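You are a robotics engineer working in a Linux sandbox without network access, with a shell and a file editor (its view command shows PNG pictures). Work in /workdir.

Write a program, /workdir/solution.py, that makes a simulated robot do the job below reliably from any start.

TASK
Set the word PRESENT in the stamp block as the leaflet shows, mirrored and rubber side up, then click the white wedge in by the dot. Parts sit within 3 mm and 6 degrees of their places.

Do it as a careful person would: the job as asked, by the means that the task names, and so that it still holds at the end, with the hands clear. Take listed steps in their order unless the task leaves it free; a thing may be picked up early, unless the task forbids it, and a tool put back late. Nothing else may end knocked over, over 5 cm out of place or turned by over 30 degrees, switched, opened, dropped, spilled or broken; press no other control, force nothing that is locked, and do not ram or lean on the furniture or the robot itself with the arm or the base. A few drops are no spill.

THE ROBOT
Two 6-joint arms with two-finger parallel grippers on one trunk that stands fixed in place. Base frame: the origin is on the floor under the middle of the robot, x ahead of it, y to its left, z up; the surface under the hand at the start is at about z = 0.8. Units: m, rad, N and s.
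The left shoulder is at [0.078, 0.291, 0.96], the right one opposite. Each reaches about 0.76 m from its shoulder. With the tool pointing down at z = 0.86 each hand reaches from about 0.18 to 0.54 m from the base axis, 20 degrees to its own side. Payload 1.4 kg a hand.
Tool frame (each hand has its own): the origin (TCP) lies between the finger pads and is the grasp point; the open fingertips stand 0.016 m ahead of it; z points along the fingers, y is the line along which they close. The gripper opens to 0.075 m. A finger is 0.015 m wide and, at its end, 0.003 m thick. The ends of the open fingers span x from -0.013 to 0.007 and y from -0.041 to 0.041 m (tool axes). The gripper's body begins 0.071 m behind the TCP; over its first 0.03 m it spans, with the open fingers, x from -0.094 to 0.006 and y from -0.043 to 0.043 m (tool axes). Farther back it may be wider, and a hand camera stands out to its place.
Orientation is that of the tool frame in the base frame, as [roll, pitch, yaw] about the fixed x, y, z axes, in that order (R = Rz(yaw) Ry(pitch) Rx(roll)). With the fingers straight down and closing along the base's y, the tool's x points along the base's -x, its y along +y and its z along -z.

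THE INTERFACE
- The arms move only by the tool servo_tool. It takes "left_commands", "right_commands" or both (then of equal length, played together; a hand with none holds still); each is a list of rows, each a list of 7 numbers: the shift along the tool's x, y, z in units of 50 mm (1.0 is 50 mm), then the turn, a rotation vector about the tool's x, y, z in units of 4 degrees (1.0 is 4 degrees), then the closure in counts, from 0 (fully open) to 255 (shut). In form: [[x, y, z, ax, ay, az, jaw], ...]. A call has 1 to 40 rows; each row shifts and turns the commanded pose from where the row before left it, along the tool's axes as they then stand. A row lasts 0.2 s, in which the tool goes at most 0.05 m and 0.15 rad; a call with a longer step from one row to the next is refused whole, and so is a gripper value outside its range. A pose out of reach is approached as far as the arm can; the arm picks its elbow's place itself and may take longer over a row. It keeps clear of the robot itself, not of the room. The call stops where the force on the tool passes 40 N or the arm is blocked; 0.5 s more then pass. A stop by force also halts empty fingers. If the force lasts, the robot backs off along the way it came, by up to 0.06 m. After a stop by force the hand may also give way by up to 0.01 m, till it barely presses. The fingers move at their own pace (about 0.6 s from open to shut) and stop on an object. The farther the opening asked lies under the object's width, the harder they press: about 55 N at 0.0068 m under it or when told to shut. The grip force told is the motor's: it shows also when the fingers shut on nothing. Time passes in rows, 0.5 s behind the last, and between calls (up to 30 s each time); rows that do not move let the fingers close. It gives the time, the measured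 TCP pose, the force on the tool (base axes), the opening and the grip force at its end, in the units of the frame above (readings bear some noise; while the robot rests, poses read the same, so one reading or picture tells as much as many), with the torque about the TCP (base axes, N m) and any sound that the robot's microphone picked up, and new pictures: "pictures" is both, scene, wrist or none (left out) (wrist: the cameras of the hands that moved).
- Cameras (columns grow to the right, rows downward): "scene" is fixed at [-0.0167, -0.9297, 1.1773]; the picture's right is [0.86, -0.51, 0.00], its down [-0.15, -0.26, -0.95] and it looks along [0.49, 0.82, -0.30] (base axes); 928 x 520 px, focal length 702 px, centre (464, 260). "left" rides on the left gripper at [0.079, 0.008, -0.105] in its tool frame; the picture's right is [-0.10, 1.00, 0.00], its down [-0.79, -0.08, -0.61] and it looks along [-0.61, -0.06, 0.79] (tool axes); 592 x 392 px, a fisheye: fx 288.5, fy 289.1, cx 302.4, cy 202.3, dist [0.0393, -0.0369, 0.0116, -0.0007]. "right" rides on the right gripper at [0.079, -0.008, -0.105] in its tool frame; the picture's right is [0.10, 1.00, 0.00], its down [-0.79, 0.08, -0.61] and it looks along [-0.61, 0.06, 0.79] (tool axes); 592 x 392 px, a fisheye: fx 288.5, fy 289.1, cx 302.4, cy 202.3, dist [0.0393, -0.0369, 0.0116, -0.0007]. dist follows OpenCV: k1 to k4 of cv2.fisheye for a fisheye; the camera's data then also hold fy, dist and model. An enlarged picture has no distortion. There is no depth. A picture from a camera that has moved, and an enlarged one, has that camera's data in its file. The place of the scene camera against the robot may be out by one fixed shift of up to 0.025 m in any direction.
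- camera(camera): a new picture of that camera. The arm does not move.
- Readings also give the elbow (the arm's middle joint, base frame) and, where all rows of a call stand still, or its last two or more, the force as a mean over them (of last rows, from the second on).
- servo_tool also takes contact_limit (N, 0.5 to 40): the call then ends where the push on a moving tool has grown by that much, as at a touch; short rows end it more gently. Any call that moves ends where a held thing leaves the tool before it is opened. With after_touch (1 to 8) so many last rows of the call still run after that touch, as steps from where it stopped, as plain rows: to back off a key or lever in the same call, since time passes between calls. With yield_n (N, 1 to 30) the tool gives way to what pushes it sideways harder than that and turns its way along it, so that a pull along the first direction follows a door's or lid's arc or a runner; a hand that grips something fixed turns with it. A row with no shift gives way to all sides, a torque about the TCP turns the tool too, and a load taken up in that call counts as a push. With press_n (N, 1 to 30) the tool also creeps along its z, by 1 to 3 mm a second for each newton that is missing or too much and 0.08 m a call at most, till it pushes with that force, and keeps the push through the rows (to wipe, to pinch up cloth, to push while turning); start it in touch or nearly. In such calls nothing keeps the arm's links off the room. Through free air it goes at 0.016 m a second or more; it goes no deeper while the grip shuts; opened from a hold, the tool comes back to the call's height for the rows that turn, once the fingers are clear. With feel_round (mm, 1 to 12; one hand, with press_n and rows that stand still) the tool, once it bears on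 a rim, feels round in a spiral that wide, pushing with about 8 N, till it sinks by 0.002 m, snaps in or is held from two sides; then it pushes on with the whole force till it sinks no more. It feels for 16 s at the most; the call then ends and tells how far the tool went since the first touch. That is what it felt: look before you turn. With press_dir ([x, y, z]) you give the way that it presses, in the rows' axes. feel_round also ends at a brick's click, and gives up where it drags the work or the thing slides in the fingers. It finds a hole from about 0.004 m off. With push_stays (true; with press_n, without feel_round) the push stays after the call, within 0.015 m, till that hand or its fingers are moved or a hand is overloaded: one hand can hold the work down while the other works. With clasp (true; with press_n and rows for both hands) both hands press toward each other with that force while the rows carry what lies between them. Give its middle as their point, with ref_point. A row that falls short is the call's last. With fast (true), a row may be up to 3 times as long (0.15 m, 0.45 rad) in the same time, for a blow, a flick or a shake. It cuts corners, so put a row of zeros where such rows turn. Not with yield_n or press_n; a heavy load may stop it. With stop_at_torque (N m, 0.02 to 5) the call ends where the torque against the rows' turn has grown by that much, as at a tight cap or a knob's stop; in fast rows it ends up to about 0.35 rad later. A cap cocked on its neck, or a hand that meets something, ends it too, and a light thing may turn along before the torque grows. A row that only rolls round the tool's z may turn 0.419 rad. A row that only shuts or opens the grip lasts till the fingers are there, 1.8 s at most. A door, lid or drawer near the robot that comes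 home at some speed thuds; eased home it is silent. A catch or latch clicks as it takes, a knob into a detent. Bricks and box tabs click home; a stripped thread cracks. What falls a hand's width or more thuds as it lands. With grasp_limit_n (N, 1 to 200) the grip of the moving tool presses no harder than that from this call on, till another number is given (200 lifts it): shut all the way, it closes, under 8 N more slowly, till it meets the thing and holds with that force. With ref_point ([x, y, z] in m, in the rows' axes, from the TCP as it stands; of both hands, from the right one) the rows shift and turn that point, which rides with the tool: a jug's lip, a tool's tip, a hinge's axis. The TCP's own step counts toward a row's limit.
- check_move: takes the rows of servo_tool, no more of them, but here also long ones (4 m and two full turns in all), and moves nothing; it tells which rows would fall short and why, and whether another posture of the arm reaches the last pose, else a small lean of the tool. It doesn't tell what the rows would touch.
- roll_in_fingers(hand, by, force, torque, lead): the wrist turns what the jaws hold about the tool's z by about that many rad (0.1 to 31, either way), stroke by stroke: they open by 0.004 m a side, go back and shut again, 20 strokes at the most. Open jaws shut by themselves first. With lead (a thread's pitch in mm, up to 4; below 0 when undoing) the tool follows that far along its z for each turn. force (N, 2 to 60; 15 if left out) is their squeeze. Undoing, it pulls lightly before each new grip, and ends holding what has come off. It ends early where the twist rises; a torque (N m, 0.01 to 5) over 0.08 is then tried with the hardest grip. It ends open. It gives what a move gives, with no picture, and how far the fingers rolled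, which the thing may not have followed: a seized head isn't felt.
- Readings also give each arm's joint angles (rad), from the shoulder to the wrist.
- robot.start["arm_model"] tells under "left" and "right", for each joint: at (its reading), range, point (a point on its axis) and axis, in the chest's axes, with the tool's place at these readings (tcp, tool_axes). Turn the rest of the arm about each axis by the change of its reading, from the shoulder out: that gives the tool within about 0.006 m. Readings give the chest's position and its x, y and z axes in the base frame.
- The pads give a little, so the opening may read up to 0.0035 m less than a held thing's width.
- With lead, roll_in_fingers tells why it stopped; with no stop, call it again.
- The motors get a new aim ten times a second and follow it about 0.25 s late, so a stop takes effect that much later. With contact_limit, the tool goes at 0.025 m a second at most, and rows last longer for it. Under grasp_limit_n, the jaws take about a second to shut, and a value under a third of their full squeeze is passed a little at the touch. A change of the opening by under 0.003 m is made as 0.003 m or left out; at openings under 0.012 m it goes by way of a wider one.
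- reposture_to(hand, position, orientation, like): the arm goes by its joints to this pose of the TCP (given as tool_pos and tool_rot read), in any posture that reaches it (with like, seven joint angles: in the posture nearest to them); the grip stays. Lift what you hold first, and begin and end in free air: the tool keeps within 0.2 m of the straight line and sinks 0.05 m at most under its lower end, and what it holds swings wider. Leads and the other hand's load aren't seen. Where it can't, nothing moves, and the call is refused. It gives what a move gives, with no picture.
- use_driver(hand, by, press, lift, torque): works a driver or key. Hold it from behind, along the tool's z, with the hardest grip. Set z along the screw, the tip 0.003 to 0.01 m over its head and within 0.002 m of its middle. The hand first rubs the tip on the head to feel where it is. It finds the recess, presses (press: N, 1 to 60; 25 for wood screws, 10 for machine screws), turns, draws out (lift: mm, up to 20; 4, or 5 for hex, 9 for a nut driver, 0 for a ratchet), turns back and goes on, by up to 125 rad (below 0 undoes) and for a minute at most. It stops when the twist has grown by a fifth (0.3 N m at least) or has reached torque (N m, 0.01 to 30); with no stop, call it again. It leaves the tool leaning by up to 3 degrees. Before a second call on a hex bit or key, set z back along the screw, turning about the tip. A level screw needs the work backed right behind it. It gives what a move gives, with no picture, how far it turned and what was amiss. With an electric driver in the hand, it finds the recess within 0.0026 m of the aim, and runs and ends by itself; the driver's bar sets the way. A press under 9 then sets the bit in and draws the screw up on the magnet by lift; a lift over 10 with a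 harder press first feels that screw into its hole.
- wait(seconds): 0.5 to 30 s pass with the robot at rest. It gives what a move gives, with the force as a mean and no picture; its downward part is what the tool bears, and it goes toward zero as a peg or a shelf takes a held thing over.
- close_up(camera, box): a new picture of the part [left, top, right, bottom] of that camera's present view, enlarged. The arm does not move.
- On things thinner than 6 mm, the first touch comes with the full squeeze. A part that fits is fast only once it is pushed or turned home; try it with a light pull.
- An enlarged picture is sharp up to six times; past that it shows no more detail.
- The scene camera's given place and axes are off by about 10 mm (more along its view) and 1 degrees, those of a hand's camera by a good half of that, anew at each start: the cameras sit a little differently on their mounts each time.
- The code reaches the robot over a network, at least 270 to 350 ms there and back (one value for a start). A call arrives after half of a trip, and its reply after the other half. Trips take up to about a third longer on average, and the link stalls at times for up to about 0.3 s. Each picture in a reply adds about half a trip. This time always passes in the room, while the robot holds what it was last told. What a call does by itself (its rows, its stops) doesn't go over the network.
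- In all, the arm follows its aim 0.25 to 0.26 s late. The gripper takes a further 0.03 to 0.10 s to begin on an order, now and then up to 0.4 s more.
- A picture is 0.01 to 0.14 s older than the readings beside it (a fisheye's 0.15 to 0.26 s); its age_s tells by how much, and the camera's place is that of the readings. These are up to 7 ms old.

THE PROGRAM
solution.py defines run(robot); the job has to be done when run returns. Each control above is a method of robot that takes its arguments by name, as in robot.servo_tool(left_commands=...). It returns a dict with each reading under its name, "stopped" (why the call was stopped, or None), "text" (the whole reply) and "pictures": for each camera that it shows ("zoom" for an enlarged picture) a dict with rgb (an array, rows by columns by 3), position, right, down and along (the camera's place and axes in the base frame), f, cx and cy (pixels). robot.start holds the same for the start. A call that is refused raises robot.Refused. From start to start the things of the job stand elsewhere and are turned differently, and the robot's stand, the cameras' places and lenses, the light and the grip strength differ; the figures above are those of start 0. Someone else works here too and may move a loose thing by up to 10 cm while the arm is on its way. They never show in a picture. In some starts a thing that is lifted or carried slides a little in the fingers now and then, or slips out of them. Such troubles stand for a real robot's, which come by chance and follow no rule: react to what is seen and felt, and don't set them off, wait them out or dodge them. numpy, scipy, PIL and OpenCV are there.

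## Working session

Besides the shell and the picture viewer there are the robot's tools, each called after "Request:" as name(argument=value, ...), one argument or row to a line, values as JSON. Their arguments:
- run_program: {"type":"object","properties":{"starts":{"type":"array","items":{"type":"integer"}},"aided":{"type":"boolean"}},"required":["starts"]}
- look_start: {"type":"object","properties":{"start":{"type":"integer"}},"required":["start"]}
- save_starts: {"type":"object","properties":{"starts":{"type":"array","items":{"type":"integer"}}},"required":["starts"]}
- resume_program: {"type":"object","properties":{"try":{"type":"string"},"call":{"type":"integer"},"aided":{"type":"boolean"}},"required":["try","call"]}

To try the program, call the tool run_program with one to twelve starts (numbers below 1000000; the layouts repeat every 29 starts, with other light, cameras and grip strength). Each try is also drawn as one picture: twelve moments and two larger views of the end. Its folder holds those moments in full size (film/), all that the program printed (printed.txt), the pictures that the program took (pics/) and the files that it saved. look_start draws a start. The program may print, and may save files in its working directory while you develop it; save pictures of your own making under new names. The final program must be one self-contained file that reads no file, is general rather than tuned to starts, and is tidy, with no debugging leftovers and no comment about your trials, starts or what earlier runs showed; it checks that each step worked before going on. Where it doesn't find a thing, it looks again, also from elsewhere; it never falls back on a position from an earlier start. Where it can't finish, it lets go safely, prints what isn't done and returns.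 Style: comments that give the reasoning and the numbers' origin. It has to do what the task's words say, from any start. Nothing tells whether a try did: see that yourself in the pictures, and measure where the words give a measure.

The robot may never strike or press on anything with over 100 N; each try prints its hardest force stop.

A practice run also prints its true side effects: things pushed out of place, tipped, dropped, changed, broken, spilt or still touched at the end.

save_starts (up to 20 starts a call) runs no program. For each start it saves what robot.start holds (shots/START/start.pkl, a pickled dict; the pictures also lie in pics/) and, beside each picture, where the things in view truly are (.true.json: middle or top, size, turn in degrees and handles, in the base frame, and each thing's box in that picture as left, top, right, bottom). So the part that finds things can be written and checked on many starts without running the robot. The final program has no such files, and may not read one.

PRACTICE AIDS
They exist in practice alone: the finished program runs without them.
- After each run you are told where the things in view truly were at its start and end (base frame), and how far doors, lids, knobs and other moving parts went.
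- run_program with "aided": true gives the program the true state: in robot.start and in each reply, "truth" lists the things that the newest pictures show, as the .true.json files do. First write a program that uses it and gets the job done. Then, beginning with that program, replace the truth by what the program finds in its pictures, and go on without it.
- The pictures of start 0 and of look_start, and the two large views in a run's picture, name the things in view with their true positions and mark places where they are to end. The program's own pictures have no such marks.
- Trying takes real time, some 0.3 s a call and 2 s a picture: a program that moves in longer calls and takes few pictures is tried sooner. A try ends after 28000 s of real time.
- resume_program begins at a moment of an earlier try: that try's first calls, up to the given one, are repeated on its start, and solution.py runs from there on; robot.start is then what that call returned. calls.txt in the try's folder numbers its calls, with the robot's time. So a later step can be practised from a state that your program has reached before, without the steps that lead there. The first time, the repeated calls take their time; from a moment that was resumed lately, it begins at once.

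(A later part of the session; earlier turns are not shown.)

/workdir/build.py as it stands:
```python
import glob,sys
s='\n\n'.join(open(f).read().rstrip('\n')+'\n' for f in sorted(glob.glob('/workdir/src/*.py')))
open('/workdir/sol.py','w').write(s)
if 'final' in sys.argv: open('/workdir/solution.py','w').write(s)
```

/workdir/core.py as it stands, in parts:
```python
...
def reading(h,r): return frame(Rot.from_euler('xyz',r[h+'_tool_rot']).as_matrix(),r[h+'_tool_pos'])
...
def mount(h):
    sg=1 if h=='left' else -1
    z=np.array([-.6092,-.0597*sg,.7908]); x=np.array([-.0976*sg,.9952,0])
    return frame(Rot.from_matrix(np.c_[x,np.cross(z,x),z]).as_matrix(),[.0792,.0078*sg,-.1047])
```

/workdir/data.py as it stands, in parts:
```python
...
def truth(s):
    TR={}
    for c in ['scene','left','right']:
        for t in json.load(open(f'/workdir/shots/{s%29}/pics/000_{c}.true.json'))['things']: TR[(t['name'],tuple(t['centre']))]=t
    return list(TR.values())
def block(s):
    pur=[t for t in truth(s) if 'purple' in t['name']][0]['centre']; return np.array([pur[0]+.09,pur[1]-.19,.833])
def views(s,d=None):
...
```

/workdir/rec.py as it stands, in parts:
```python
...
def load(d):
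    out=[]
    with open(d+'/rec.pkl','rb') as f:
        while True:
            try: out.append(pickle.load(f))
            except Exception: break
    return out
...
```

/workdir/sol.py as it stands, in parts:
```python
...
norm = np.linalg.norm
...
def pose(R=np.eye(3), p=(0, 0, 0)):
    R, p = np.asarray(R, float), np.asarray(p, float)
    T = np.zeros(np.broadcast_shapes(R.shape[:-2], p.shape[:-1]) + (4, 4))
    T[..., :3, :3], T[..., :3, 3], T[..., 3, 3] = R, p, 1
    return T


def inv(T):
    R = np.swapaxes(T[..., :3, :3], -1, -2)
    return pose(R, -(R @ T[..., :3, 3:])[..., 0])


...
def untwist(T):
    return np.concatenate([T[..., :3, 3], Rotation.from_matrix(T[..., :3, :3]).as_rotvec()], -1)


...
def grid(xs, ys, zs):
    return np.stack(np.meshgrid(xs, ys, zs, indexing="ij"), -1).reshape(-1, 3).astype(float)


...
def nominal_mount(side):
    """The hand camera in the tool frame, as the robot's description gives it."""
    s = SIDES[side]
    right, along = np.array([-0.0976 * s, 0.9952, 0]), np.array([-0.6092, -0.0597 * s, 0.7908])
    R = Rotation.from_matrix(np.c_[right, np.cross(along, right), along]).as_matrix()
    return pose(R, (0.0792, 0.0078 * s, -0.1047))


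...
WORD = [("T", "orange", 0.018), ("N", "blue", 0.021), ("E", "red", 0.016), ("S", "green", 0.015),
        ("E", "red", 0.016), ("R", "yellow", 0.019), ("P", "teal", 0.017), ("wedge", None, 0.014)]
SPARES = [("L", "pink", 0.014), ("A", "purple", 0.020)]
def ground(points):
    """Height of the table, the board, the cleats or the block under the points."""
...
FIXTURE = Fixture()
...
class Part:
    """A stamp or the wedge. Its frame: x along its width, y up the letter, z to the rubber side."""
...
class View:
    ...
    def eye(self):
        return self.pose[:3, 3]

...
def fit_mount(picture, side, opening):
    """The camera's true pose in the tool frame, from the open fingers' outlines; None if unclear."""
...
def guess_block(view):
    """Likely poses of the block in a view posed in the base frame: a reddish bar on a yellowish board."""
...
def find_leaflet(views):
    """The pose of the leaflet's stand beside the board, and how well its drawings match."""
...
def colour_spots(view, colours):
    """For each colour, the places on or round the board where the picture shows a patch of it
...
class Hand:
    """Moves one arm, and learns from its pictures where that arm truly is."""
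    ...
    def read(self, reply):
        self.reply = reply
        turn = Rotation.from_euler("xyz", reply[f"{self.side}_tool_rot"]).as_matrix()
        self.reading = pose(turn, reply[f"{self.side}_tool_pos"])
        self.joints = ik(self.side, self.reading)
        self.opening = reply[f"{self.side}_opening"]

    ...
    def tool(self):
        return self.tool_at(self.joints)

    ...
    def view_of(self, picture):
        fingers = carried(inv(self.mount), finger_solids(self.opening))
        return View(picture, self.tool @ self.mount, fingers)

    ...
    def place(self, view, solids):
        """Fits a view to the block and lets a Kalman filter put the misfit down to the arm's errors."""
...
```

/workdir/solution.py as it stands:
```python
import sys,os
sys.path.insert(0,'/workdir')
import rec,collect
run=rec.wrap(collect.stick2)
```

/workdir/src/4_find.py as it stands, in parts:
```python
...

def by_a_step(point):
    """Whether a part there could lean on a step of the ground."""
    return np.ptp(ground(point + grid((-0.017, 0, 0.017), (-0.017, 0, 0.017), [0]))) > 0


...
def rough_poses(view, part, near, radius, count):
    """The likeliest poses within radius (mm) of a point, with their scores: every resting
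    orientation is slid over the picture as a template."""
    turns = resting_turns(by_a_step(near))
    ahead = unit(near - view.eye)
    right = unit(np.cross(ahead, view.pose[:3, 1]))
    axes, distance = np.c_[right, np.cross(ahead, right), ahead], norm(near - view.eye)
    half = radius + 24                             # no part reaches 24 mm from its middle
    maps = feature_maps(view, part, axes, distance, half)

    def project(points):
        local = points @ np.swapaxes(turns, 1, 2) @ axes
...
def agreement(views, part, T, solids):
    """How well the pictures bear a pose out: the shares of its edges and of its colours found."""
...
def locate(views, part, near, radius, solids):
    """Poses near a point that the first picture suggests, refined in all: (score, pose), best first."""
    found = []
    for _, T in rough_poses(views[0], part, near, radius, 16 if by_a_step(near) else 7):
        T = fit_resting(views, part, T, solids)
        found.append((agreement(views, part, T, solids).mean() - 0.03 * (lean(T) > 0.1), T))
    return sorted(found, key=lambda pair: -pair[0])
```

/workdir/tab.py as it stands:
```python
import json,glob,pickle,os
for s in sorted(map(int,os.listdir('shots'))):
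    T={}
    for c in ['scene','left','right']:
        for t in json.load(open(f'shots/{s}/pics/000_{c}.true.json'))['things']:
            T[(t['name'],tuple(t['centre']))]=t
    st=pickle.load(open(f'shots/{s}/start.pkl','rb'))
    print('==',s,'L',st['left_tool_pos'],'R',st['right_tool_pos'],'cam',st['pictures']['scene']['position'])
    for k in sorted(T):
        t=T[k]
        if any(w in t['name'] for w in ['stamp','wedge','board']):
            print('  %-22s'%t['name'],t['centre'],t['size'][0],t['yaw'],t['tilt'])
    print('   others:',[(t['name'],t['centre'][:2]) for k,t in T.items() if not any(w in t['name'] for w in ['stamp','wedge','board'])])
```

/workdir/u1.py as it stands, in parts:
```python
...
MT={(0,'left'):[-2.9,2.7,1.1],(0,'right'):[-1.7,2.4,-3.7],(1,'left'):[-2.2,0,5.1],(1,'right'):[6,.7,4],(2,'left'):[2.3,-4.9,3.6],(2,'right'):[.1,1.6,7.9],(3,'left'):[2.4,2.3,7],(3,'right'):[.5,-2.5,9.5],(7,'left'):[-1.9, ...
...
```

View /workdir/start0/pics/000_left.png

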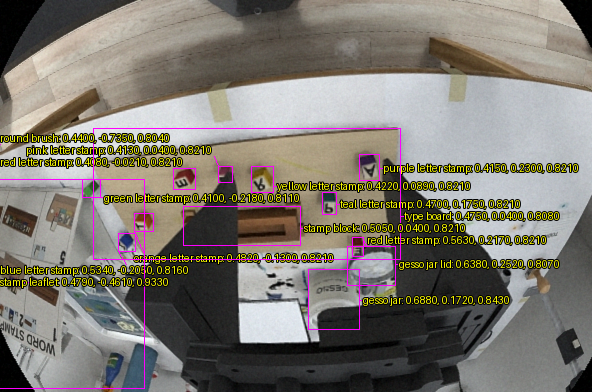

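View /workdir/start0/pics/000_scene.png

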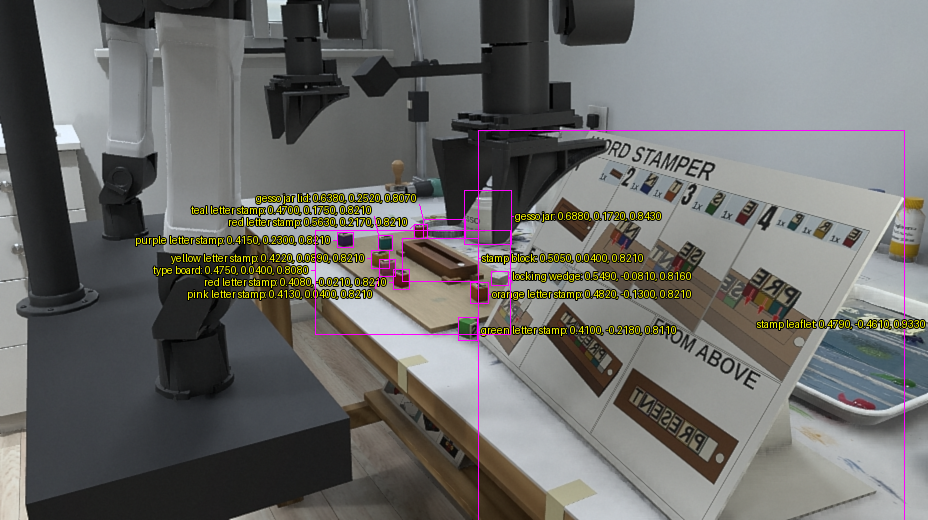

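```bash
cd /workdir; python3 tab.py | head -80; cat mont.py; python3 -c "
import json;print(json.dumps(json.load(open('shots/0/pics/000_left.true.json')))[:1500])"
```

```text
== 0 L [0.294, 0.164, 1.0309] R [0.2815, -0.4401, 1.0273] cam [-0.0167 -0.9297  1.1773]
  blue letter stamp      [0.534, -0.205, 0.816] 0.021 43.0 21
  green letter stamp     [0.41, -0.218, 0.811] 0.015 17.0 90
  locking wedge          [0.549, -0.081, 0.816] 0.014 -162.0 90
  orange letter stamp    [0.482, -0.13, 0.821] 0.018 176.0 0
  pink letter stamp      [0.413, 0.04, 0.821] 0.014 -95.0 0
  purple letter stamp    [0.415, 0.23, 0.821] 0.02 -78.0 0
  red letter stamp       [0.408, -0.021, 0.821] 0.016 11.0 0
  red letter stamp       [0.563, 0.217, 0.821] 0.016 88.0 0
  stamp block            [0.505, 0.04, 0.821] 0.175 -90.0 0
  stamp leaflet          [0.479, -0.461, 0.933] 0.42 -98.0 0
  teal letter stamp      [0.47, 0.175, 0.821] 0.017 -97.0 0
  type board             [0.475, 0.04, 0.808] 0.46 -90.0 0
  yellow letter stamp    [0.422, 0.089, 0.821] 0.019 -71.0 0
   others: [('round brush', [0.44, -0.735]), ('gesso jar lid', [0.638, 0.252]), ('gesso jar', [0.688, 0.172])]
== 1 L [0.2564, 0.0921, 1.0307] R [0.2482, -0.4774, 1.0297] cam [-0.1931  0.8066  1.2646]
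  blue letter stamp      [0.578, -0.277, 0.821] 0.021 -116.0 0
  green letter stamp     [0.35, -0.328, 0.812] 0.015 126.0 0
  locking wedge          [0.597, -0.205, 0.81] 0.014 -2.0 180
  orange letter stamp    [0.451, -0.181, 0.821] 0.018 -172.0 0
  pink letter stamp      [0.413, -0.06, 0.821] 0.014 -95.0 0
  purple letter stamp    [0.415, 0.13, 0.821] 0.02 -78.0 0
  red letter stamp       [0.385, -0.104, 0.821] 0.016 -167.0 0
  red letter stamp       [0.507, 0.122, 0.821] 0.016 -78.0 0
  stamp block            [0.505, -0.06, 0.821] 0.175 -90.0 0
  stamp leaflet          [0.484, -0.567, 0.933] 0.42 -92.0 0
  teal letter stamp      [0.455, 0.038, 0.821] 0.017 -82.0 0
  type board             [0.475, -0.06, 0.808] 0.46 -90.0 0
  yellow letter stamp    [0.435, -0.005, 0.821] 0.019 60.0 0
   others: [('gesso jar lid', [0.638, 0.152])]
== 2 L [0.3014, 0.3002, 1.0305] R [0.282, -0.1788, 1.0307] cam [-0.09   -0.9841  1.203 ]
  blue letter stamp      [0.46, -0.318, 0.811] 0.021 -10.0 90
  green letter stamp     [0.378, -0.303, 0.812] 0.015 -28.0 0
  locking wedge          [0.589, -0.206, 0.813] 0.014 -2.0 104
  orange letter stamp    [0.468, -0.229, 0.821] 0.018 -62.0 0
  pink letter stamp      [0.413, -0.06, 0.821] 0.014 -95.0 0
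  purple letter stamp    [0.415, 0.13, 0.821] 0.02 -78.0 0
  red letter stamp       [0.423, -0.094, 0.821] 0.016 -72.0 0
  red letter stamp       [0.488, 0.14, 0.821] 0.016 -19.0 0
  stamp block            [0.505, -0.06, 0.821] 0.175 -90.0 0
  teal letter stamp      [0.452, 0.075, 0.821] 0.017 31.0 0
  type board             [0.475, -0.06, 0.808] 0.46 -90.0 0
  yellow letter stamp    [0.431, -0.014, 0.821] 0.019 -49.0 0
   others: [('gesso jar lid', [0.638, 0.152])]
== 3 L [0.2861, 0.2722, 1.0305] R [0.3072, -0.3012, 0.8845] cam [ 0.9259 -0.5832  1.7611]
  blue letter stamp      [0.523, -0.121, 0.821] 0.021 159.0 0
  green letter stamp     [0.386, -0.163, 0.807] 0.015 -44.0 90
  locking wedge          [0.561, -0.001, 0.816] 0.014 -63.0 90
  orange letter stamp    [0.448, -0.053, 0.821] 0.018 -70.0 0
  pink letter stamp      [0.413, 0.09, 0.821] 0.014 -95.0 0
  purple letter stamp    [0.415, 0.28, 0.821] 0.02 -78.0 0
  red letter stamp       [0.342, 0.044, 0.811] 0.016 105.0 90
  red letter stamp       [0.508, 0.317, 0.821] 0.016 -169.0 0
  stamp block            [0.505, 0.09, 0.821] 0.175 -90.0 0
  stamp leaflet          [0.431, -0.406, 0.933] 0.42 -90.0 0
  teal letter stamp      [0.506, 0.231, 0.821] 0.017 -12.0 0
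  type board             [0.475, 0.09, 0.808] 0.46 -90.0 0
  yellow letter stamp    [0.41, 0.203, 0.821] 0.019 20.0 0
   others: [('felt pen', [0.659, -0.173]), ('crumpled paper towel', [0.683, -0.409]), ('felt pen cap', [0.666, -0.12])]
== 4 L [0.2584, 0.0892, 1.0304] R [0.2903, -0.1635, 1.0309] cam [-0.0083 -1.0331  1.2026]
  blue letter stamp      [0.527, -0.22, 0.821] 0.021 -39.0 0
  green letter stamp     [0.347, -0.216, 0.821] 0.015 -105.0 0
  locking wedge          [0.509, -0.16, 0.816] 0.014 180.0 90
  orange letter stamp    [0.42, -0.195, 0.821] 0.018 -82.0 0
  pink letter stamp      [0.363, -0.06, 0.821] 0.014 -95.0 0
  purple letter stamp    [0.365, 0.13, 0.821] 0.02 -78.0 0
  red letter stamp       [0.402, -0.086, 0.821] 0.016 0.0 0
  red letter stamp       [0.44, 0.14, 0.821] 0.016 -28.0 0
  stamp block            [0.455, -0.06, 0.821] 0.175 -90.0 0
  teal letter stamp      [0.42, 0.075, 0.821] 0.017 -97.0 0
  type board             [0.425, -0.06, 0.808] 0.46 -90.0 0
  yellow letter stamp    [0.323, 0.021, 0.821] 0.019 -42.0 0
   others: [('gesso jar lid', [0.588, 0.152]), ('felt pen cap', [0.616, -0.27]), ('gesso jar', [0.638, 0.072]), ('felt pen', [0.609, -0.323])]
== 5 L [0.3067, 0.2997, 1.0334] R [0.2273, -0.4997, 1.0329] cam [ 1.1487 -0.7831  1.5107]
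  blue letter stamp      [0.505, -0.335, 0.821] 0.021 0.0 0
  green letter stamp     [0.464, -0.338, 0.821] 0.015 15.0 0
  locking wedge          [0.51, -0.198, 0.816] 0.014 -75.0 90
  orange letter stamp    [0.41, -0.263, 0.821] 0.018 43.0 0
  purple letter stamp    [0.365, 0.08, 0.821] 0.02 -78.0 0
  red letter stamp       [0.342, -0.164, 0.821] 0.016 5.0 0
import sys,cv2,numpy as np
def mont(files,cols,out,scale=1.0,labels=None):
    ims=[cv2.imread(f) if isinstance(f,str) else f for f in files]
    ims=[cv2.resize(i,None,fx=scale,fy=scale,interpolation=cv2.INTER_AREA if scale<1 else cv2.INTER_CUBIC) for i in ims]
    h=max(i.shape[0] for i in ims);w=max(i.shape[1] for i in ims)
    rows=(len(ims)+cols-1)//cols
    M=np.zeros((rows*h,cols*w,3),np.uint8)
    for k,i in enumerate(ims):
        i=i.copy()
        if labels: cv2.putText(i,str(labels[k]),(4,18),0,0.6,(0,255,255),2)
        M[k//cols*h:k//cols*h+i.shape[0],k%cols*w:k%cols*w+i.shape[1]]=i
    cv2.imwrite(out,M)
if __name__=='__main__':
    out,cols,scale=sys.argv[1],int(sys.argv[2]),float(sys.argv[3])
    mont(sys.argv[4:],cols,out,scale,[f.split('/')[-1][:-4] for f in sys.argv[4:]])
{"time_s": 0.0, "things": [{"name": "orange letter stamp", "centre": [0.482, -0.13, 0.821], "size": [0.018, 0.022, 0.024], "yaw": 176.0, "tilt": 0, "foot_top_z": [0.809, 0.833], "box": [134, 213, 153, 231]}, {"name": "blue letter stamp", "centre": [0.534, -0.205, 0.816], "size": [0.021, 0.022, 0.024], "yaw": 43.0, "tilt": 21, "foot_top_z": [0.799, 0.833], "box": [118, 233, 135, 251]}, {"name": "red letter stamp", "centre": [0.408, -0.021, 0.821], "size": [0.016, 0.022, 0.024], "yaw": 11.0, "tilt": 0, "foot_top_z": [0.809, 0.833], "box": [173, 168, 195, 189]}, {"name": "green letter stamp", "centre": [0.41, -0.218, 0.811], "size":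 [0.015, 0.022, 0.024], "yaw": 17.0, "tilt": 90, "foot_top_z": [0.8, 0.822], "box": [82, 179, 100, 197]}, {"name": "red letter stamp", "centre": [0.563, 0.217, 0.821], "size": [0.016, 0.022, 0.024], "yaw": 88.0, "tilt": 0, "foot_top_z": [0.809, 0.833], "box": [352, 237, 363, 256]}, {"name": "yellow letter stamp", "centre": [0.422, 0.089, 0.821], "size": [0.019, 0.022, 0.024], "yaw": -71.0, "tilt": 0, "foot_top_z": [0.809, 0.833], "box": [251, 166, 273, 192]}, {"name": "teal letter stamp", "centre": [0.47, 0.175, 0.821], "size": [0.017, 0.022, 0.024], "yaw": -97.0, "tilt": 0, "foot_top_z": [0.809, 0.833], "box": [322, 192, 336, 214]}, {"name": "locking wedge", "centre": [0.549, -0.081, 0.816], "size": [0.014, 0.022, 0.02], "yaw": -162.0, "tilt": 90, "foot_top_z": [0.809, 0.823]}, {"name": "stamp leaflet", "centre": [0.479, -0.461, 0.933], "size": [0.42Traceback (most recent call last):
  File "/workdir/tab.py", line 12, in <module>
    print('  %-22s'%t['name'],t['centre'],t['size'][0],t['yaw'],t['tilt'])
    ~~~~~^^^^^^^^^^^^^^^^^^^^^^^^^^^^^^^^^^^^^^^^^^^^^^^^^^^^^^^^^^^^^^^^^
BrokenPipeError: [Errno 32] Broken pipe
```

```bash
cd /workdir; python3 build.py; cat > u2.py <<'E'
import pickle,time,sys,data,glob
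from sol import *
import sol
sol.log=print
from u1 import MT
np.set_printoptions(precision=3,suppress=True,linewidth=170)
for s in data.STARTS:
    VV=data.views(s)
    for h in ('left','right'):
        v=[v for v in VV if v['h']==h][0]
        t=time.time(); M=fit_mount(v['p'],h,v['r'][h+'_opening']); t=time.time()-t
        print(s,h,None if M is None else (untwist(inv(nominal_mount(h))@M)*1e3).round(1),MT[s,h],'%.2f'%t)
for s in list(range(31))+[58]:
    st=pickle.load(open(f'shots/{s}/start.pkl','rb'))
    print(s,[None if M is None else (untwist(inv(nominal_mount(h))@M)*1e3).round(1)[:3].tolist() for h in ('left','right') for M in [fit_mount(st['pictures'][h],h,st[h+'_opening'])]])
E
python3 u2.py
```

```text
0 left [-2.5  3.1  0.1  2.6 -1.3 -1.3] [-2.9, 2.7, 1.1] 0.09
0 right [-1.2  2.9 -4.8 -1.2  0.9 -9.7] [-1.7, 2.4, -3.7] 0.05
1 left [-1.2 -0.1  4.4  6.2  0.3 -0.1] [-2.2, 0, 5.1] 0.05
1 right [ 6.7  1.   3.4  2.6  0.4 -1.2] [6, 0.7, 4] 0.05
2 left [ 3.8 -4.7  3.  11.7  2.2  3.5] [2.3, -4.9, 3.6] 0.06
2 right [-0.2  2.1  7.1  0.3  1.8 -0.1] [0.1, 1.6, 7.9] 0.05
3 left [ 4.2  2.8  6.1 12.2  2.  -6.6] [2.4, 2.3, 7] 0.04
3 right [ 1.2 -2.5  9.  -3.8 -1.7 -7.2] [0.5, -2.5, 9.5] 0.04
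7 left [-1.1 -3.1 -5.5  7.4  6.1  7.6] [-1.9, -2.9, -4.9] 0.04
7 right [ 5.4 -3.8  2.8 -1.5  0.3  1.9] [5.3, -4, 3.7] 0.05
11 left [  0.5  -0.3 -11.6   6.9   2.4  -0.1] [-1, -0.6, -10.7] 0.04
11 right [-0.1  0.1 -5.8  2.7  5.6  7.1] [1, 0, -4.7] 0.04
17 left [ -7.8   0.1 -13.5   3.1   5.4  10.3] [-7.8, 0, -12.8] 0.05
17 right [-2.7  2.4  6.9  3.6  4.3 -2.1] [-3.2, 2, 7.9] 0.04
0 [[-2.5, 3.0, 0.0], [-0.9, 2.7, -4.9]]
1 [[-1.2, -0.2, 4.6], [6.4, 0.8, 3.4]]
2 [[3.7, -5.0, 3.0], [0.3, 1.7, 7.3]]
3 [[4.2, 2.6, 6.1], [1.0, -2.6, 8.8]]
4 [[-1.0, 1.4, -6.8], [0.5, -0.4, 3.7]]
5 [[-1.5, 1.3, -5.5], [-5.4, 1.6, -9.0]]
6 [[-1.4, -0.3, -4.2], [-2.7, -0.6, -3.2]]
7 [[-0.8, -2.9, -5.3], [5.5, -3.8, 2.7]]
8 [[2.2, 0.4, 3.1], [2.3, 0.5, 2.3]]
9 [[-0.1, -4.7, 1.4], [-1.9, -3.1, -10.2]]
10 [[-4.8, -4.0, 1.6], [-4.4, -3.4, -7.9]]
11 [[0.3, -0.5, -11.5], [0.2, -0.2, -5.6]]
12 [[1.3, 0.3, -1.3], [2.6, 2.5, 6.6]]
13 [[3.7, -1.5, -0.3], [4.1, -1.9, -0.6]]
14 [[-2.8, -9.4, 1.2], [-2.5, -0.8, 1.2]]
15 [[-1.9, 0.6, 18.2], [4.3, -9.7, 3.2]]
16 [[1.8, 3.4, -4.3], [6.2, 0.4, 2.7]]
17 [[-7.8, 0.1, -13.6], [-2.8, 2.2, 7.0]]
18 [[-8.8, -3.9, -2.3], [8.8, 4.1, -5.9]]
19 [[0.0, 0.2, 3.3], [-1.5, -2.5, -4.5]]
20 [[3.9, -4.9, -0.8], [-7.7, 1.6, -0.5]]
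21 [[-4.9, 2.7, -13.5], [4.0, 2.2, 6.7]]
22 [[1.2, -1.7, -13.7], [-3.5, 2.0, 1.6]]
23 [[1.7, -0.4, 14.9], [-0.4, -2.3, 0.3]]
24 [[0.4, -1.0, -8.2], [-2.2, 1.6, -8.5]]
25 [[2.4, 0.8, -4.5], [-5.4, 0.4, 7.3]]
26 [[0.6, -3.3, -11.7], [-6.2, 3.3, -3.8]]
27 [[-0.7, -0.4, 10.7], [-0.5, -4.5, 3.8]]
28 [[-4.7, -2.2, -1.6], [8.2, -3.1, -8.4]]
29 [[-0.5, 1.1, 8.9], [-2.1, -10.1, -4.3]]
30 [[2.1, -1.4, -4.4], [-1.0, -3.3, -2.9]]
58 [[7.0, -2.0, 1.8], [2.3, 2.6, 6.9]]
```

```bash
cd /workdir; cat > u3.py <<'E'
import pickle,time,sys,data,glob
from sol import *
import sol
sol.log=print
np.set_printoptions(precision=3,suppress=True,linewidth=170)
fits=pickle.load(open('fits.pkl','rb')); F={(f['s'],f['i']):f for f in fits}
class R: pass
def findblock(hand,p):
    for T in guess_block(hand.view_of(p)):
        hand.base=inv(T)
        v=hand.view_of(p)
        if hand.place(v,[]): return v
    hand.base=np.eye(4)
if sys.argv[1]=='d':
  sol.log=lambda *a:None
  for s in data.STARTS:
    VV=data.views(s)
    for h in ('left','right'):
        V=[v for v in VV if v['h']==h and not v['zoom']]
        r=R(); r.start=V[0]['r']; hand=Hand(r,h); hand.mount=fit_mount(V[0]['p'],h,V[0]['r'][h+'_opening'])
        hand.read(V[1]['r']); t=time.time(); v=findblock(hand,V[1]['p']); t=time.time()-t
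        print(s,h,v is not None,'%.2f'%t,inv(hand.base)[:3,3]-data.block(s), None if v is None else (untwist(F[s,V[1]['i']]['X']@v.pose)*1e3).round(1))
        out=[]
        for w in V[2:]:
            hand.read(w['r']); v=hand.view_of(w['p']); T0=hand.tool; ok=hand.place(v,[])
            d=untwist(F[s,w['i']]['X']@v.pose@inv(hand.mount)) if 0 else untwist(hand.mount@F[s,w['i']]['X']@v.pose@inv(hand.mount))
            out.append('%s%.1f/%.1f'%('' if ok else 'X',norm(T0[:3,3]-hand.tool[:3,3])*1e3,norm(d[:3])*1e3))
        print('   ',' '.join(out))
else:
  sol.log=lambda *a:None
  for s in list(range(31))+[58]:
    st=pickle.load(open(f'shots/{s}/start.pkl','rb'))
    r=R(); r.start=st; h='left'; hand=Hand(r,h); hand.mount=fit_mount(st['pictures'][h],h,st[h+'_opening'])
    v=findblock(hand,st['pictures'][h]); print(s,v is not None,inv(hand.base)[:3,3]-data.block(s),hand.reading[:3,3]-data.block(s))
E
python3 u3.py d; python3 u3.py s
```

```text
0 left True 0.14 [-0.007  0.006  0.   ] [-0.3  0.4  0.1  1.   1.  -0.7]
    1.0/0.2 2.5/0.1 2.3/0.1 1.3/0.4 2.5/0.2 1.6/0.2 1.5/0.1 2.5/0.4 1.0/0.1 1.3/0.1 1.3/0.3 1.6/0.2
0 right True 0.14 [-0.015 -0.01   0.   ] [-0.1  0.6 -0.1  1.7  0.2  0.4]
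    2.3/0.2 2.2/0.2 2.9/0.1 1.8/0.1 0.7/0.1 1.6/0.1 1.9/0.2 1.5/0.0 1.4/2.0 2.0/0.2 0.8/0.1
1 left True 0.13 [ 0.001 -0.022  0.   ] [-0.1 -0.3 -0.  -1.2  0.7 -0.2]
    4.4/0.2 3.2/0.9 1.5/0.2 1.7/0.2 2.7/0.2 0.9/0.2 2.6/0.3 0.7/0.8 1.1/0.3 1.6/0.3 2.5/0.3 1.6/0.1
1 right True 0.15 [-0.015 -0.002  0.   ] [-0.1  0.3 -0.2  0.8  0.2  0.4]
    3.3/0.2 4.4/0.2 1.8/0.1 2.7/0.1 2.3/0.1 0.8/0.1 0.8/0.1 2.5/0.8 3.4/0.2 1.7/0.5 3.4/0.2 2.5/0.1
2 left True 0.13 [-0.011  0.018  0.   ] [-0.5  0.6  0.1  1.6  1.9 -1.2]
    2.9/0.2 4.8/0.3 4.6/0.1 X1.3/18.9 1.5/0.1 1.7/0.2 1.5/0.3 3.9/0.1 2.3/0.4 1.1/0.2 1.1/0.1 3.0/0.3
2 right True 0.13 [-0.007 -0.002  0.   ] [-0.   0.5 -0.3  1.4 -0.1  0.3]
    2.1/0.4 1.5/0.2 1.4/0.2 2.3/0.3 1.6/0.5 2.8/0.3 2.7/0.2 2.1/0.1 1.9/0.6 1.0/1.7 1.8/0.2
3 left True 0.13 [ 0.001 -0.008  0.   ] [-0.2  0.1 -0.   0.2  0.8 -0.4]
    3.6/0.2 2.0/0.1 2.0/0.9 0.7/0.1 1.3/0.1 0.5/0.1 1.8/1.6 1.2/0.3 1.5/1.7 1.5/0.1 1.6/0.6 1.4/0.2
3 right True 0.13 [-0.007 -0.004  0.   ] [ 0.   0.1 -0.4  0.1 -0.5  0.5]
    
7 left True 0.14 [ 0.019 -0.016  0.   ] [ 0.4 -0.7 -0.1 -2.3 -1.1  0.8]
    
7 right True 0.14 [-0.001  0.008  0.   ] [ 0.2 -0.2 -0.  -0.7 -0.9  0.3]
    3.4/0.2 2.1/0.1 2.1/0.4 2.2/0.1 2.4/0.4 1.8/0.1 1.0/0.1 1.8/1.1 0.3/0.2 1.7/1.6 2.4/0.1 1.0/0.1 1.8/0.5 1.5/0.4 0.9/1.1 1.9/2.9
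11 left True 0.13 [-0.003  0.     0.   ] [-0.3  0.  -0.  -0.1  1.1  0. ]
    2.2/0.3 2.5/0.6 0.4/0.1 1.0/0.1 2.9/0.1 1.8/0.3 1.6/0.3 2.9/0.4 1.5/0.7 2.4/0.2 3.8/4.3 3.5/0.3
11 right True 0.14 [-0.015 -0.004  0.   ] [ 0.4  0.3 -0.   0.8 -1.1  0.5]
    8.9/0.1 3.1/0.4 1.0/0.5 1.0/0.4 1.4/0.1 0.6/0.4 1.5/0.1 1.2/0.5 2.9/6.0 2.5/0.2 1.0/0.4 2.6/2.2
17 left True 0.14 [-0.007 -0.022  0.   ] [-0.1 -0.  -0.1 -0.4  0.5 -0.3]
    1.6/0.2 0.6/0.1 2.0/0.4 2.8/0.3 2.9/0.6 1.6/0.3 1.8/0.3 3.3/0.2 1.6/0.7 1.1/0.1 2.3/0.8 4.0/0.1
17 right True 0.14 [-0.011 -0.006  0.   ] [-0.1  0.3 -0.1  0.6  0.2  0.2]
    2.8/0.2 1.3/0.2 0.6/0.1 1.2/0.2 3.5/0.6 2.5/0.1 1.3/0.3 0.9/0.3 2.4/0.1 0.4/0.2 0.6/0.6 1.2/0.9 2.3/0.1 1.3/0.8
0 True [-0.007  0.03   0.   ] [-0.211  0.124  0.198]
1 True [-0.003 -0.026  0.   ] [-0.249  0.152  0.198]
2 True [-0.027  0.034  0.   ] [-0.204  0.36   0.198]
3 True [0.005 0.    0.   ] [-0.219  0.182  0.198]
4 True [ 0.003 -0.026  0.   ] [-0.197  0.149  0.197]
5 True [-0.013  0.024  0.   ] [-0.148  0.41   0.2  ]
6 False [-0.555  0.06  -0.833] [-0.3    0.167  0.197]
7 True [0.015 0.04  0.   ] [-0.247  0.41   0.198]
8 True [-0.001 -0.004  0.   ] [-0.159  0.166  0.197]
9 True [ 0.013 -0.038  0.   ] [-0.205  0.119  0.198]
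10 True [-0.007 -0.016  0.   ] [-0.212  0.17   0.198]
11 True [-0.035  0.02   0.   ] [-0.197  0.309  0.196]
12 True [-0.017 -0.004  0.   ] [-0.144  0.156  0.198]
13 True [-0.001  0.01   0.   ] [-0.2    0.157  0.197]
14 True [-0.001  0.     0.   ] [-0.15   0.165  0.198]
15 True [ 0.003 -0.004  0.   ] [-0.141  0.149  0.198]
16 True [0.013 0.    0.   ] [-0.197  0.411  0.2  ]
17 True [-0.019 -0.038  0.   ] [-0.246  0.155  0.197]
18 True [-0.007  0.01   0.   ] [-0.213  0.12   0.198]
19 True [ 0.015 -0.016  0.   ] [-0.203  0.121  0.197]
20 True [ 0.003 -0.028  0.   ] [-0.201  0.108  0.198]
21 True [-0.001 -0.016  0.   ] [-0.162  0.168  0.198]
22 True [-0.015  0.004  0.   ] [-0.202  0.165  0.198]
23 True [-0.001 -0.014  0.   ] [-0.298  0.159  0.197]
24 True [-0.011  0.02   0.   ] [-0.206  0.165  0.196]
25 True [-0.015  0.018  0.   ] [-0.199  0.361  0.2  ]
26 True [-0.027  0.014  0.   ] [-0.185  0.19   0.198]
27 True [-0.019  0.012  0.   ] [-0.198  0.407  0.197]
28 True [-0.011  0.016  0.   ] [-0.199  0.159  0.198]
29 True [-0.011  0.038  0.   ] [-0.227  0.146  0.198]
30 True [-0.007  0.002  0.   ] [-0.196  0.36   0.196]
58 True [-0.011  0.034  0.   ] [-0.215  0.123  0.199]
```

```bash
cd /workdir; python3 - <<'E'
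import re
s=open('src/4_find.py').read()
s=s.replace('''def by_a_step(point):
    """Whether a part there could lean on a step of the ground."""
    return np.ptp(ground(point + grid((-0.017, 0, 0.017), (-0.017, 0, 0.017), [0]))) > 0
''','''def by_a_step(point, radius):
    """Whether a part within radius (mm) of the point could lean on a step of the ground."""
    span = np.linspace(-1, 1, 5) * (radius + 14) / 1000
    return np.ptp(ground(point + grid(span, span, [0]))) > 0
''')
s=s.replace("by_a_step(near)","by_a_step(near, radius)")
open('src/4_find.py','w').write(s)
E
python3 build.py; cat > u4.py <<'E'
import pickle,time,sys,data,glob
from sol import *
import sol
from u3 import findblock,R
sol.log=lambda *a:None
np.set_printoptions(precision=3,suppress=True,linewidth=170)
PARTS={c:Part(n,c,w) for n,c,w in WORD+SPARES}
for s in data.STARTS:
    VV=data.views(s); TR=data.truth(s); B=data.block(s); views=[]
    for h in ('left','right'):
        V=[v for v in VV if v['h']==h and not v['zoom']]
        r=R(); r.start=V[0]['r']; hand=Hand(r,h); hand.mount=fit_mount(V[0]['p'],h,V[0]['r'][h+'_opening'])
        hand.read(V[1]['r']); v=findblock(hand,V[1]['p']); views.append(v)
        hand.read(V[0]['r']); v0=hand.view_of(V[0]['p']); ok=hand.place(v0,[]); views.append(v0)
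        if h=='right': continue
        sp=colour_spots(v,PARTS); out=[]
        for c,ps in sp.items():
            for p in ps:
                tt=[t for t in TR if (c or 'wedge') in t['name'] and 'red ' in t['name']+'red '*(c!='red')]
                d=min([norm(np.array(t['centre'])-B-p) for t in tt]+[9])
                sc,T=locate([v],PARTS[c],p,12,FIXTURE.solids)[0]
                d2=min([norm(np.array(t['centre'])-B-T[:3,3]) for t in tt]+[9])
                out.append('%s %.0f>%.0f %s'%(c,d*1e3,d2*1e3,agreement([v],PARTS[c],T,FIXTURE.solids).round(2)))
        print(s,' | '.join(out))
    L=[t for t in TR if 'leaflet' in t['name']]
    for sel in ([0],[3],[0,3],[0,1,2,3]):
        T,m=find_leaflet([views[k] for k in sel]); print('    leaflet',sel,T[:2,3],'%.0f'%np.degrees(np.arctan2(T[1,0],T[0,0])),'%.2f'%m,L and (np.array(L[0]['centre'])-B,L[0]['yaw']+90))
E
sed -i 's/^if sys.argv\[1\]==.d.:/if __name__!="__main__": pass\nelif sys.argv[1]=="d":/' u3.py; python3 u4.py
```

```text
0 orange 5>2 [0.58 0.79] | orange 158>177 [0.49 0.68] | orange 232>237 [0.46 0.66] | orange 120>130 [0.33 0.55] | orange 110>134 [0.47 0.68] | blue 6>4 [0.48 0.7 ] | red 7>0 [0.54 0.77] | red 6>0 [0.55 0.82] | green 10>2 [0.49 0.69] | yellow 345>364 [0.4  0.58] | yellow 8>1 [0.62 0.86] | yellow 349>341 [0.42 0.57] | teal 8>0 [0.59 0.88] | None 5>0 [0.45 0.59] | None 340>341 [0.41 0.56] | None 267>267 [0.41 0.49] | None 89>99 [0.32 0.33] | None 171>185 [0.46 0.29] | pink 5>1 [0.5  0.78] | purple 9>0 [0.52 0.76]
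    leaflet [0] [-0.025 -0.493] -6 0.66 (array([-0.026, -0.501,  0.1  ]), -8.0)
    leaflet [3] [-0.028 -0.493] -7 0.44 (array([-0.026, -0.501,  0.1  ]), -8.0)
    leaflet [0, 3] [-0.025 -0.497] -7 1.10 (array([-0.026, -0.501,  0.1  ]), -8.0)
    leaflet [0, 1, 2, 3] [-0.025 -0.497] -7 1.29 (array([-0.026, -0.501,  0.1  ]), -8.0)
1 orange 6>1 [0.6  0.81] | orange 125>140 [0.47 0.66] | orange 64>81 [0.48 0.68] | orange 105>111 [0.44 0.62] | orange 194>204 [0.46 0.66] | blue 4>3 [0.54 0.64] | red 9>0 [0.53 0.76] | red 9>1 [0.54 0.81] | green 15>2 [0.55 0.66] | yellow 332>350 [0.38 0.6 ] | yellow 9>0 [0.57 0.84] | yellow 339>329 [0.41 0.56] | teal 9>1 [0.58 0.8 ] | None 382>380 [0.42 0.58] | None 278>279 [0.43 0.59] | None 342>338 [0.42 0.35] | None 93>136 [0.37 0.3 ] | None 225>238 [0.49 0.28] | pink 6>1 [0.52 0.79] | purple 9>0 [0.54 0.76]
    leaflet [0] [-0.018 -0.503] -1 0.68 (array([-0.021, -0.507,  0.1  ]), -2.0)
    leaflet [3] [-0.022 -0.5  ] -3 0.51 (array([-0.021, -0.507,  0.1  ]), -2.0)
    leaflet [0, 3] [-0.018 -0.507] -2 1.17 (array([-0.021, -0.507,  0.1  ]), -2.0)
    leaflet [0, 1, 2, 3] [-0.018 -0.507] -2 1.17 (array([-0.021, -0.507,  0.1  ]), -2.0)
2 orange 4>2 [0.49 0.74] | orange 216>231 [0.43 0.66] | orange 178>197 [0.45 0.65] | orange 153>176 [0.41 0.63] | orange 201>209 [0.32 0.66] | blue 9>4 [0.43 0.7 ] | red 6>1 [0.61 0.72] | red 5>1 [0.51 0.8 ] | green 12>2 [0.4  0.63] | yellow 339>357 [0.36 0.6 ] | yellow 7>0 [0.6  0.81] | yellow 346>337 [0.36 0.58] | teal 7>1 [0.53 0.8 ] | None 379>378 [0.39 0.61] | None 311>310 [0.48 0.48] | None 216>227 [0.41 0.34] | None 239>246 [0.4  0.38] | None 84>125 [0.25 0.32] | pink 5>1 [0.54 0.79] | purple 9>0 [0.53 0.76]
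    leaflet [0] [-0.003 -0.483] 2 0.58 []
    leaflet [3] [-0.008 -0.49 ] 3 0.43 []
    leaflet [0, 3] [-0.003 -0.487] 2 0.99 []
    leaflet [0, 1, 2, 3] [-0.003 -0.487] 2 1.06 []
3 orange 5>1 [0.5  0.81] | orange 130>142 [0.45 0.66] | orange 209>213 [0.45 0.68] | orange 79>103 [0.41 0.65] | orange 207>214 [0.37 0.67] | blue 4>2 [0.59 0.68] | red 6>6 [0.52 0.79] | red 5>1 [0.62 0.81] | green 17>16 [0.45 0.67] | yellow 315>336 [0.4  0.58] | yellow 8>0 [0.6  0.88] | yellow 315>303 [0.4  0.58] | teal 6>0 [0.61 0.88] | None 318>317 [0.42 0.58] | None 236>238 [0.46 0.33] | None 163>169 [0.47 0.3 ] | None 42>69 [0.42 0.25] | None 250>254 [0.5  0.27] | pink 5>1 [0.5  0.78] | purple 9>0 [0.52 0.75]
    leaflet [0] [-0.077 -0.46 ] 2 0.64 (array([-0.074, -0.496,  0.1  ]), 0.0)
    leaflet [3] [-0.073 -0.49 ] -0 0.55 (array([-0.074, -0.496,  0.1  ]), 0.0)
    leaflet [0, 3] [-0.073 -0.49 ] 2 1.13 (array([-0.074, -0.496,  0.1  ]), 0.0)
    leaflet [0, 1, 2, 3] [-0.072 -0.49 ] 0 1.32 (array([-0.074, -0.496,  0.1  ]), 0.0)
7 orange 5>2 [0.51 0.76] | orange 191>204 [0.39 0.49] | orange 212>225 [0.44 0.62] | orange 171>187 [0.45 0.64] | orange 149>161 [0.37 0.62] | blue 9>9 [0.45 0.68] | red 5>1 [0.59 0.68] | red 12>1 [0.55 0.77] | green 13>6 [0.45 0.7 ] | yellow 350>366 [0.34 0.61] | yellow 9>0 [0.62 0.81] | yellow 350>338 [0.4  0.56] | teal 9>1 [0.55 0.82] | None 383>385 [0.42 0.58] | None 309>311 [0.39 0.45] | None 316>321 [0.5  0.46] | None 91>140 [0.33 0.23] | None 223>234 [0.42 0.26] | pink 9000>9000 [0.54 0.78] | pink 9000>9000 [0.54 0.62] | purple 10>1 [0.46 0.72]
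    leaflet [0] [-0.043 -0.51 ] 1 0.68 (array([-0.043, -0.519,  0.1  ]), 0.0)
    leaflet [3] [-0.043 -0.517] 1 0.56 (array([-0.043, -0.519,  0.1  ]), 0.0)
    leaflet [0, 3] [-0.043 -0.513] 1 1.23 (array([-0.043, -0.519,  0.1  ]), 0.0)
    leaflet [0, 1, 2, 3] [-0.043 -0.513] 0 1.37 (array([-0.043, -0.519,  0.1  ]), 0.0)
11 orange 5>1 [0.57 0.8 ] | orange 153>165 [0.43 0.66] | orange 210>220 [0.44 0.65] | orange 127>136 [0.38 0.64] | orange 93>114 [0.38 0.66] | blue 6>1 [0.56 0.73] | red 5>1 [0.59 0.78] | red 6>1 [0.61 0.81] | green 5>1 [0.56 0.74] | green 293>296 [0.29 0.51] | yellow 362>379 [0.34 0.58] | yellow 9>0 [0.61 0.86] | yellow 362>352 [0.37 0.58] | teal 8>1 [0.52 0.82] | None 440>442 [0.48 0.57] | None 367>363 [0.39 0.42] | None 150>154 [0.36 0.21] | None 272>284 [0.4  0.28] | None 193>203 [0.42 0.23] | pink 6>1 [0.5  0.78] | purple 9>0 [0.52 0.76]
    leaflet [0] [-0.058 -0.473] -4 0.65 (array([-0.061, -0.476,  0.1  ]), -5.0)
    leaflet [3] [-0.062 -0.47 ] -6 0.50 (array([-0.061, -0.476,  0.1  ]), -5.0)
    leaflet [0, 3] [-0.062 -0.47 ] -4 1.14 (array([-0.061, -0.476,  0.1  ]), -5.0)
    leaflet [0, 1, 2, 3] [-0.062 -0.47 ] -5 1.20 (array([-0.061, -0.476,  0.1  ]), -5.0)
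17 orange 5>1 [0.49 0.78] | orange 110>128 [0.39 0.65] | orange 144>160 [0.34 0.65] | orange 128>132 [0.35 0.52] | orange 98>110 [0.36 0.59] | blue 5>2 [0.47 0.65] | red 5>1 [0.63 0.8 ] | red 7>1 [0.58 0.82] | green 12>2 [0.49 0.59] | yellow 361>380 [0.34 0.58] | yellow 356>344 [0.37 0.57] | teal 8>0 [0.57 0.83] | None 322>324 [0.43 0.39] | None 397>395 [0.47 0.56] | None 100>145 [0.41 0.21] | None 110>119 [0.39 0.23] | None 230>237 [0.44 0.3 ] | pink 6>1 [0.48 0.77] | purple 9>1 [0.54 0.76]
    leaflet [0] [ 0.    -0.477] -1 0.65 []
    leaflet [3] [-0.003 -0.48 ] -2 0.48 []
    leaflet [0, 3] [ 0.    -0.477] -1 1.11 []
    leaflet [0, 1, 2, 3] [ 0.    -0.477] -1 1.15 []
```

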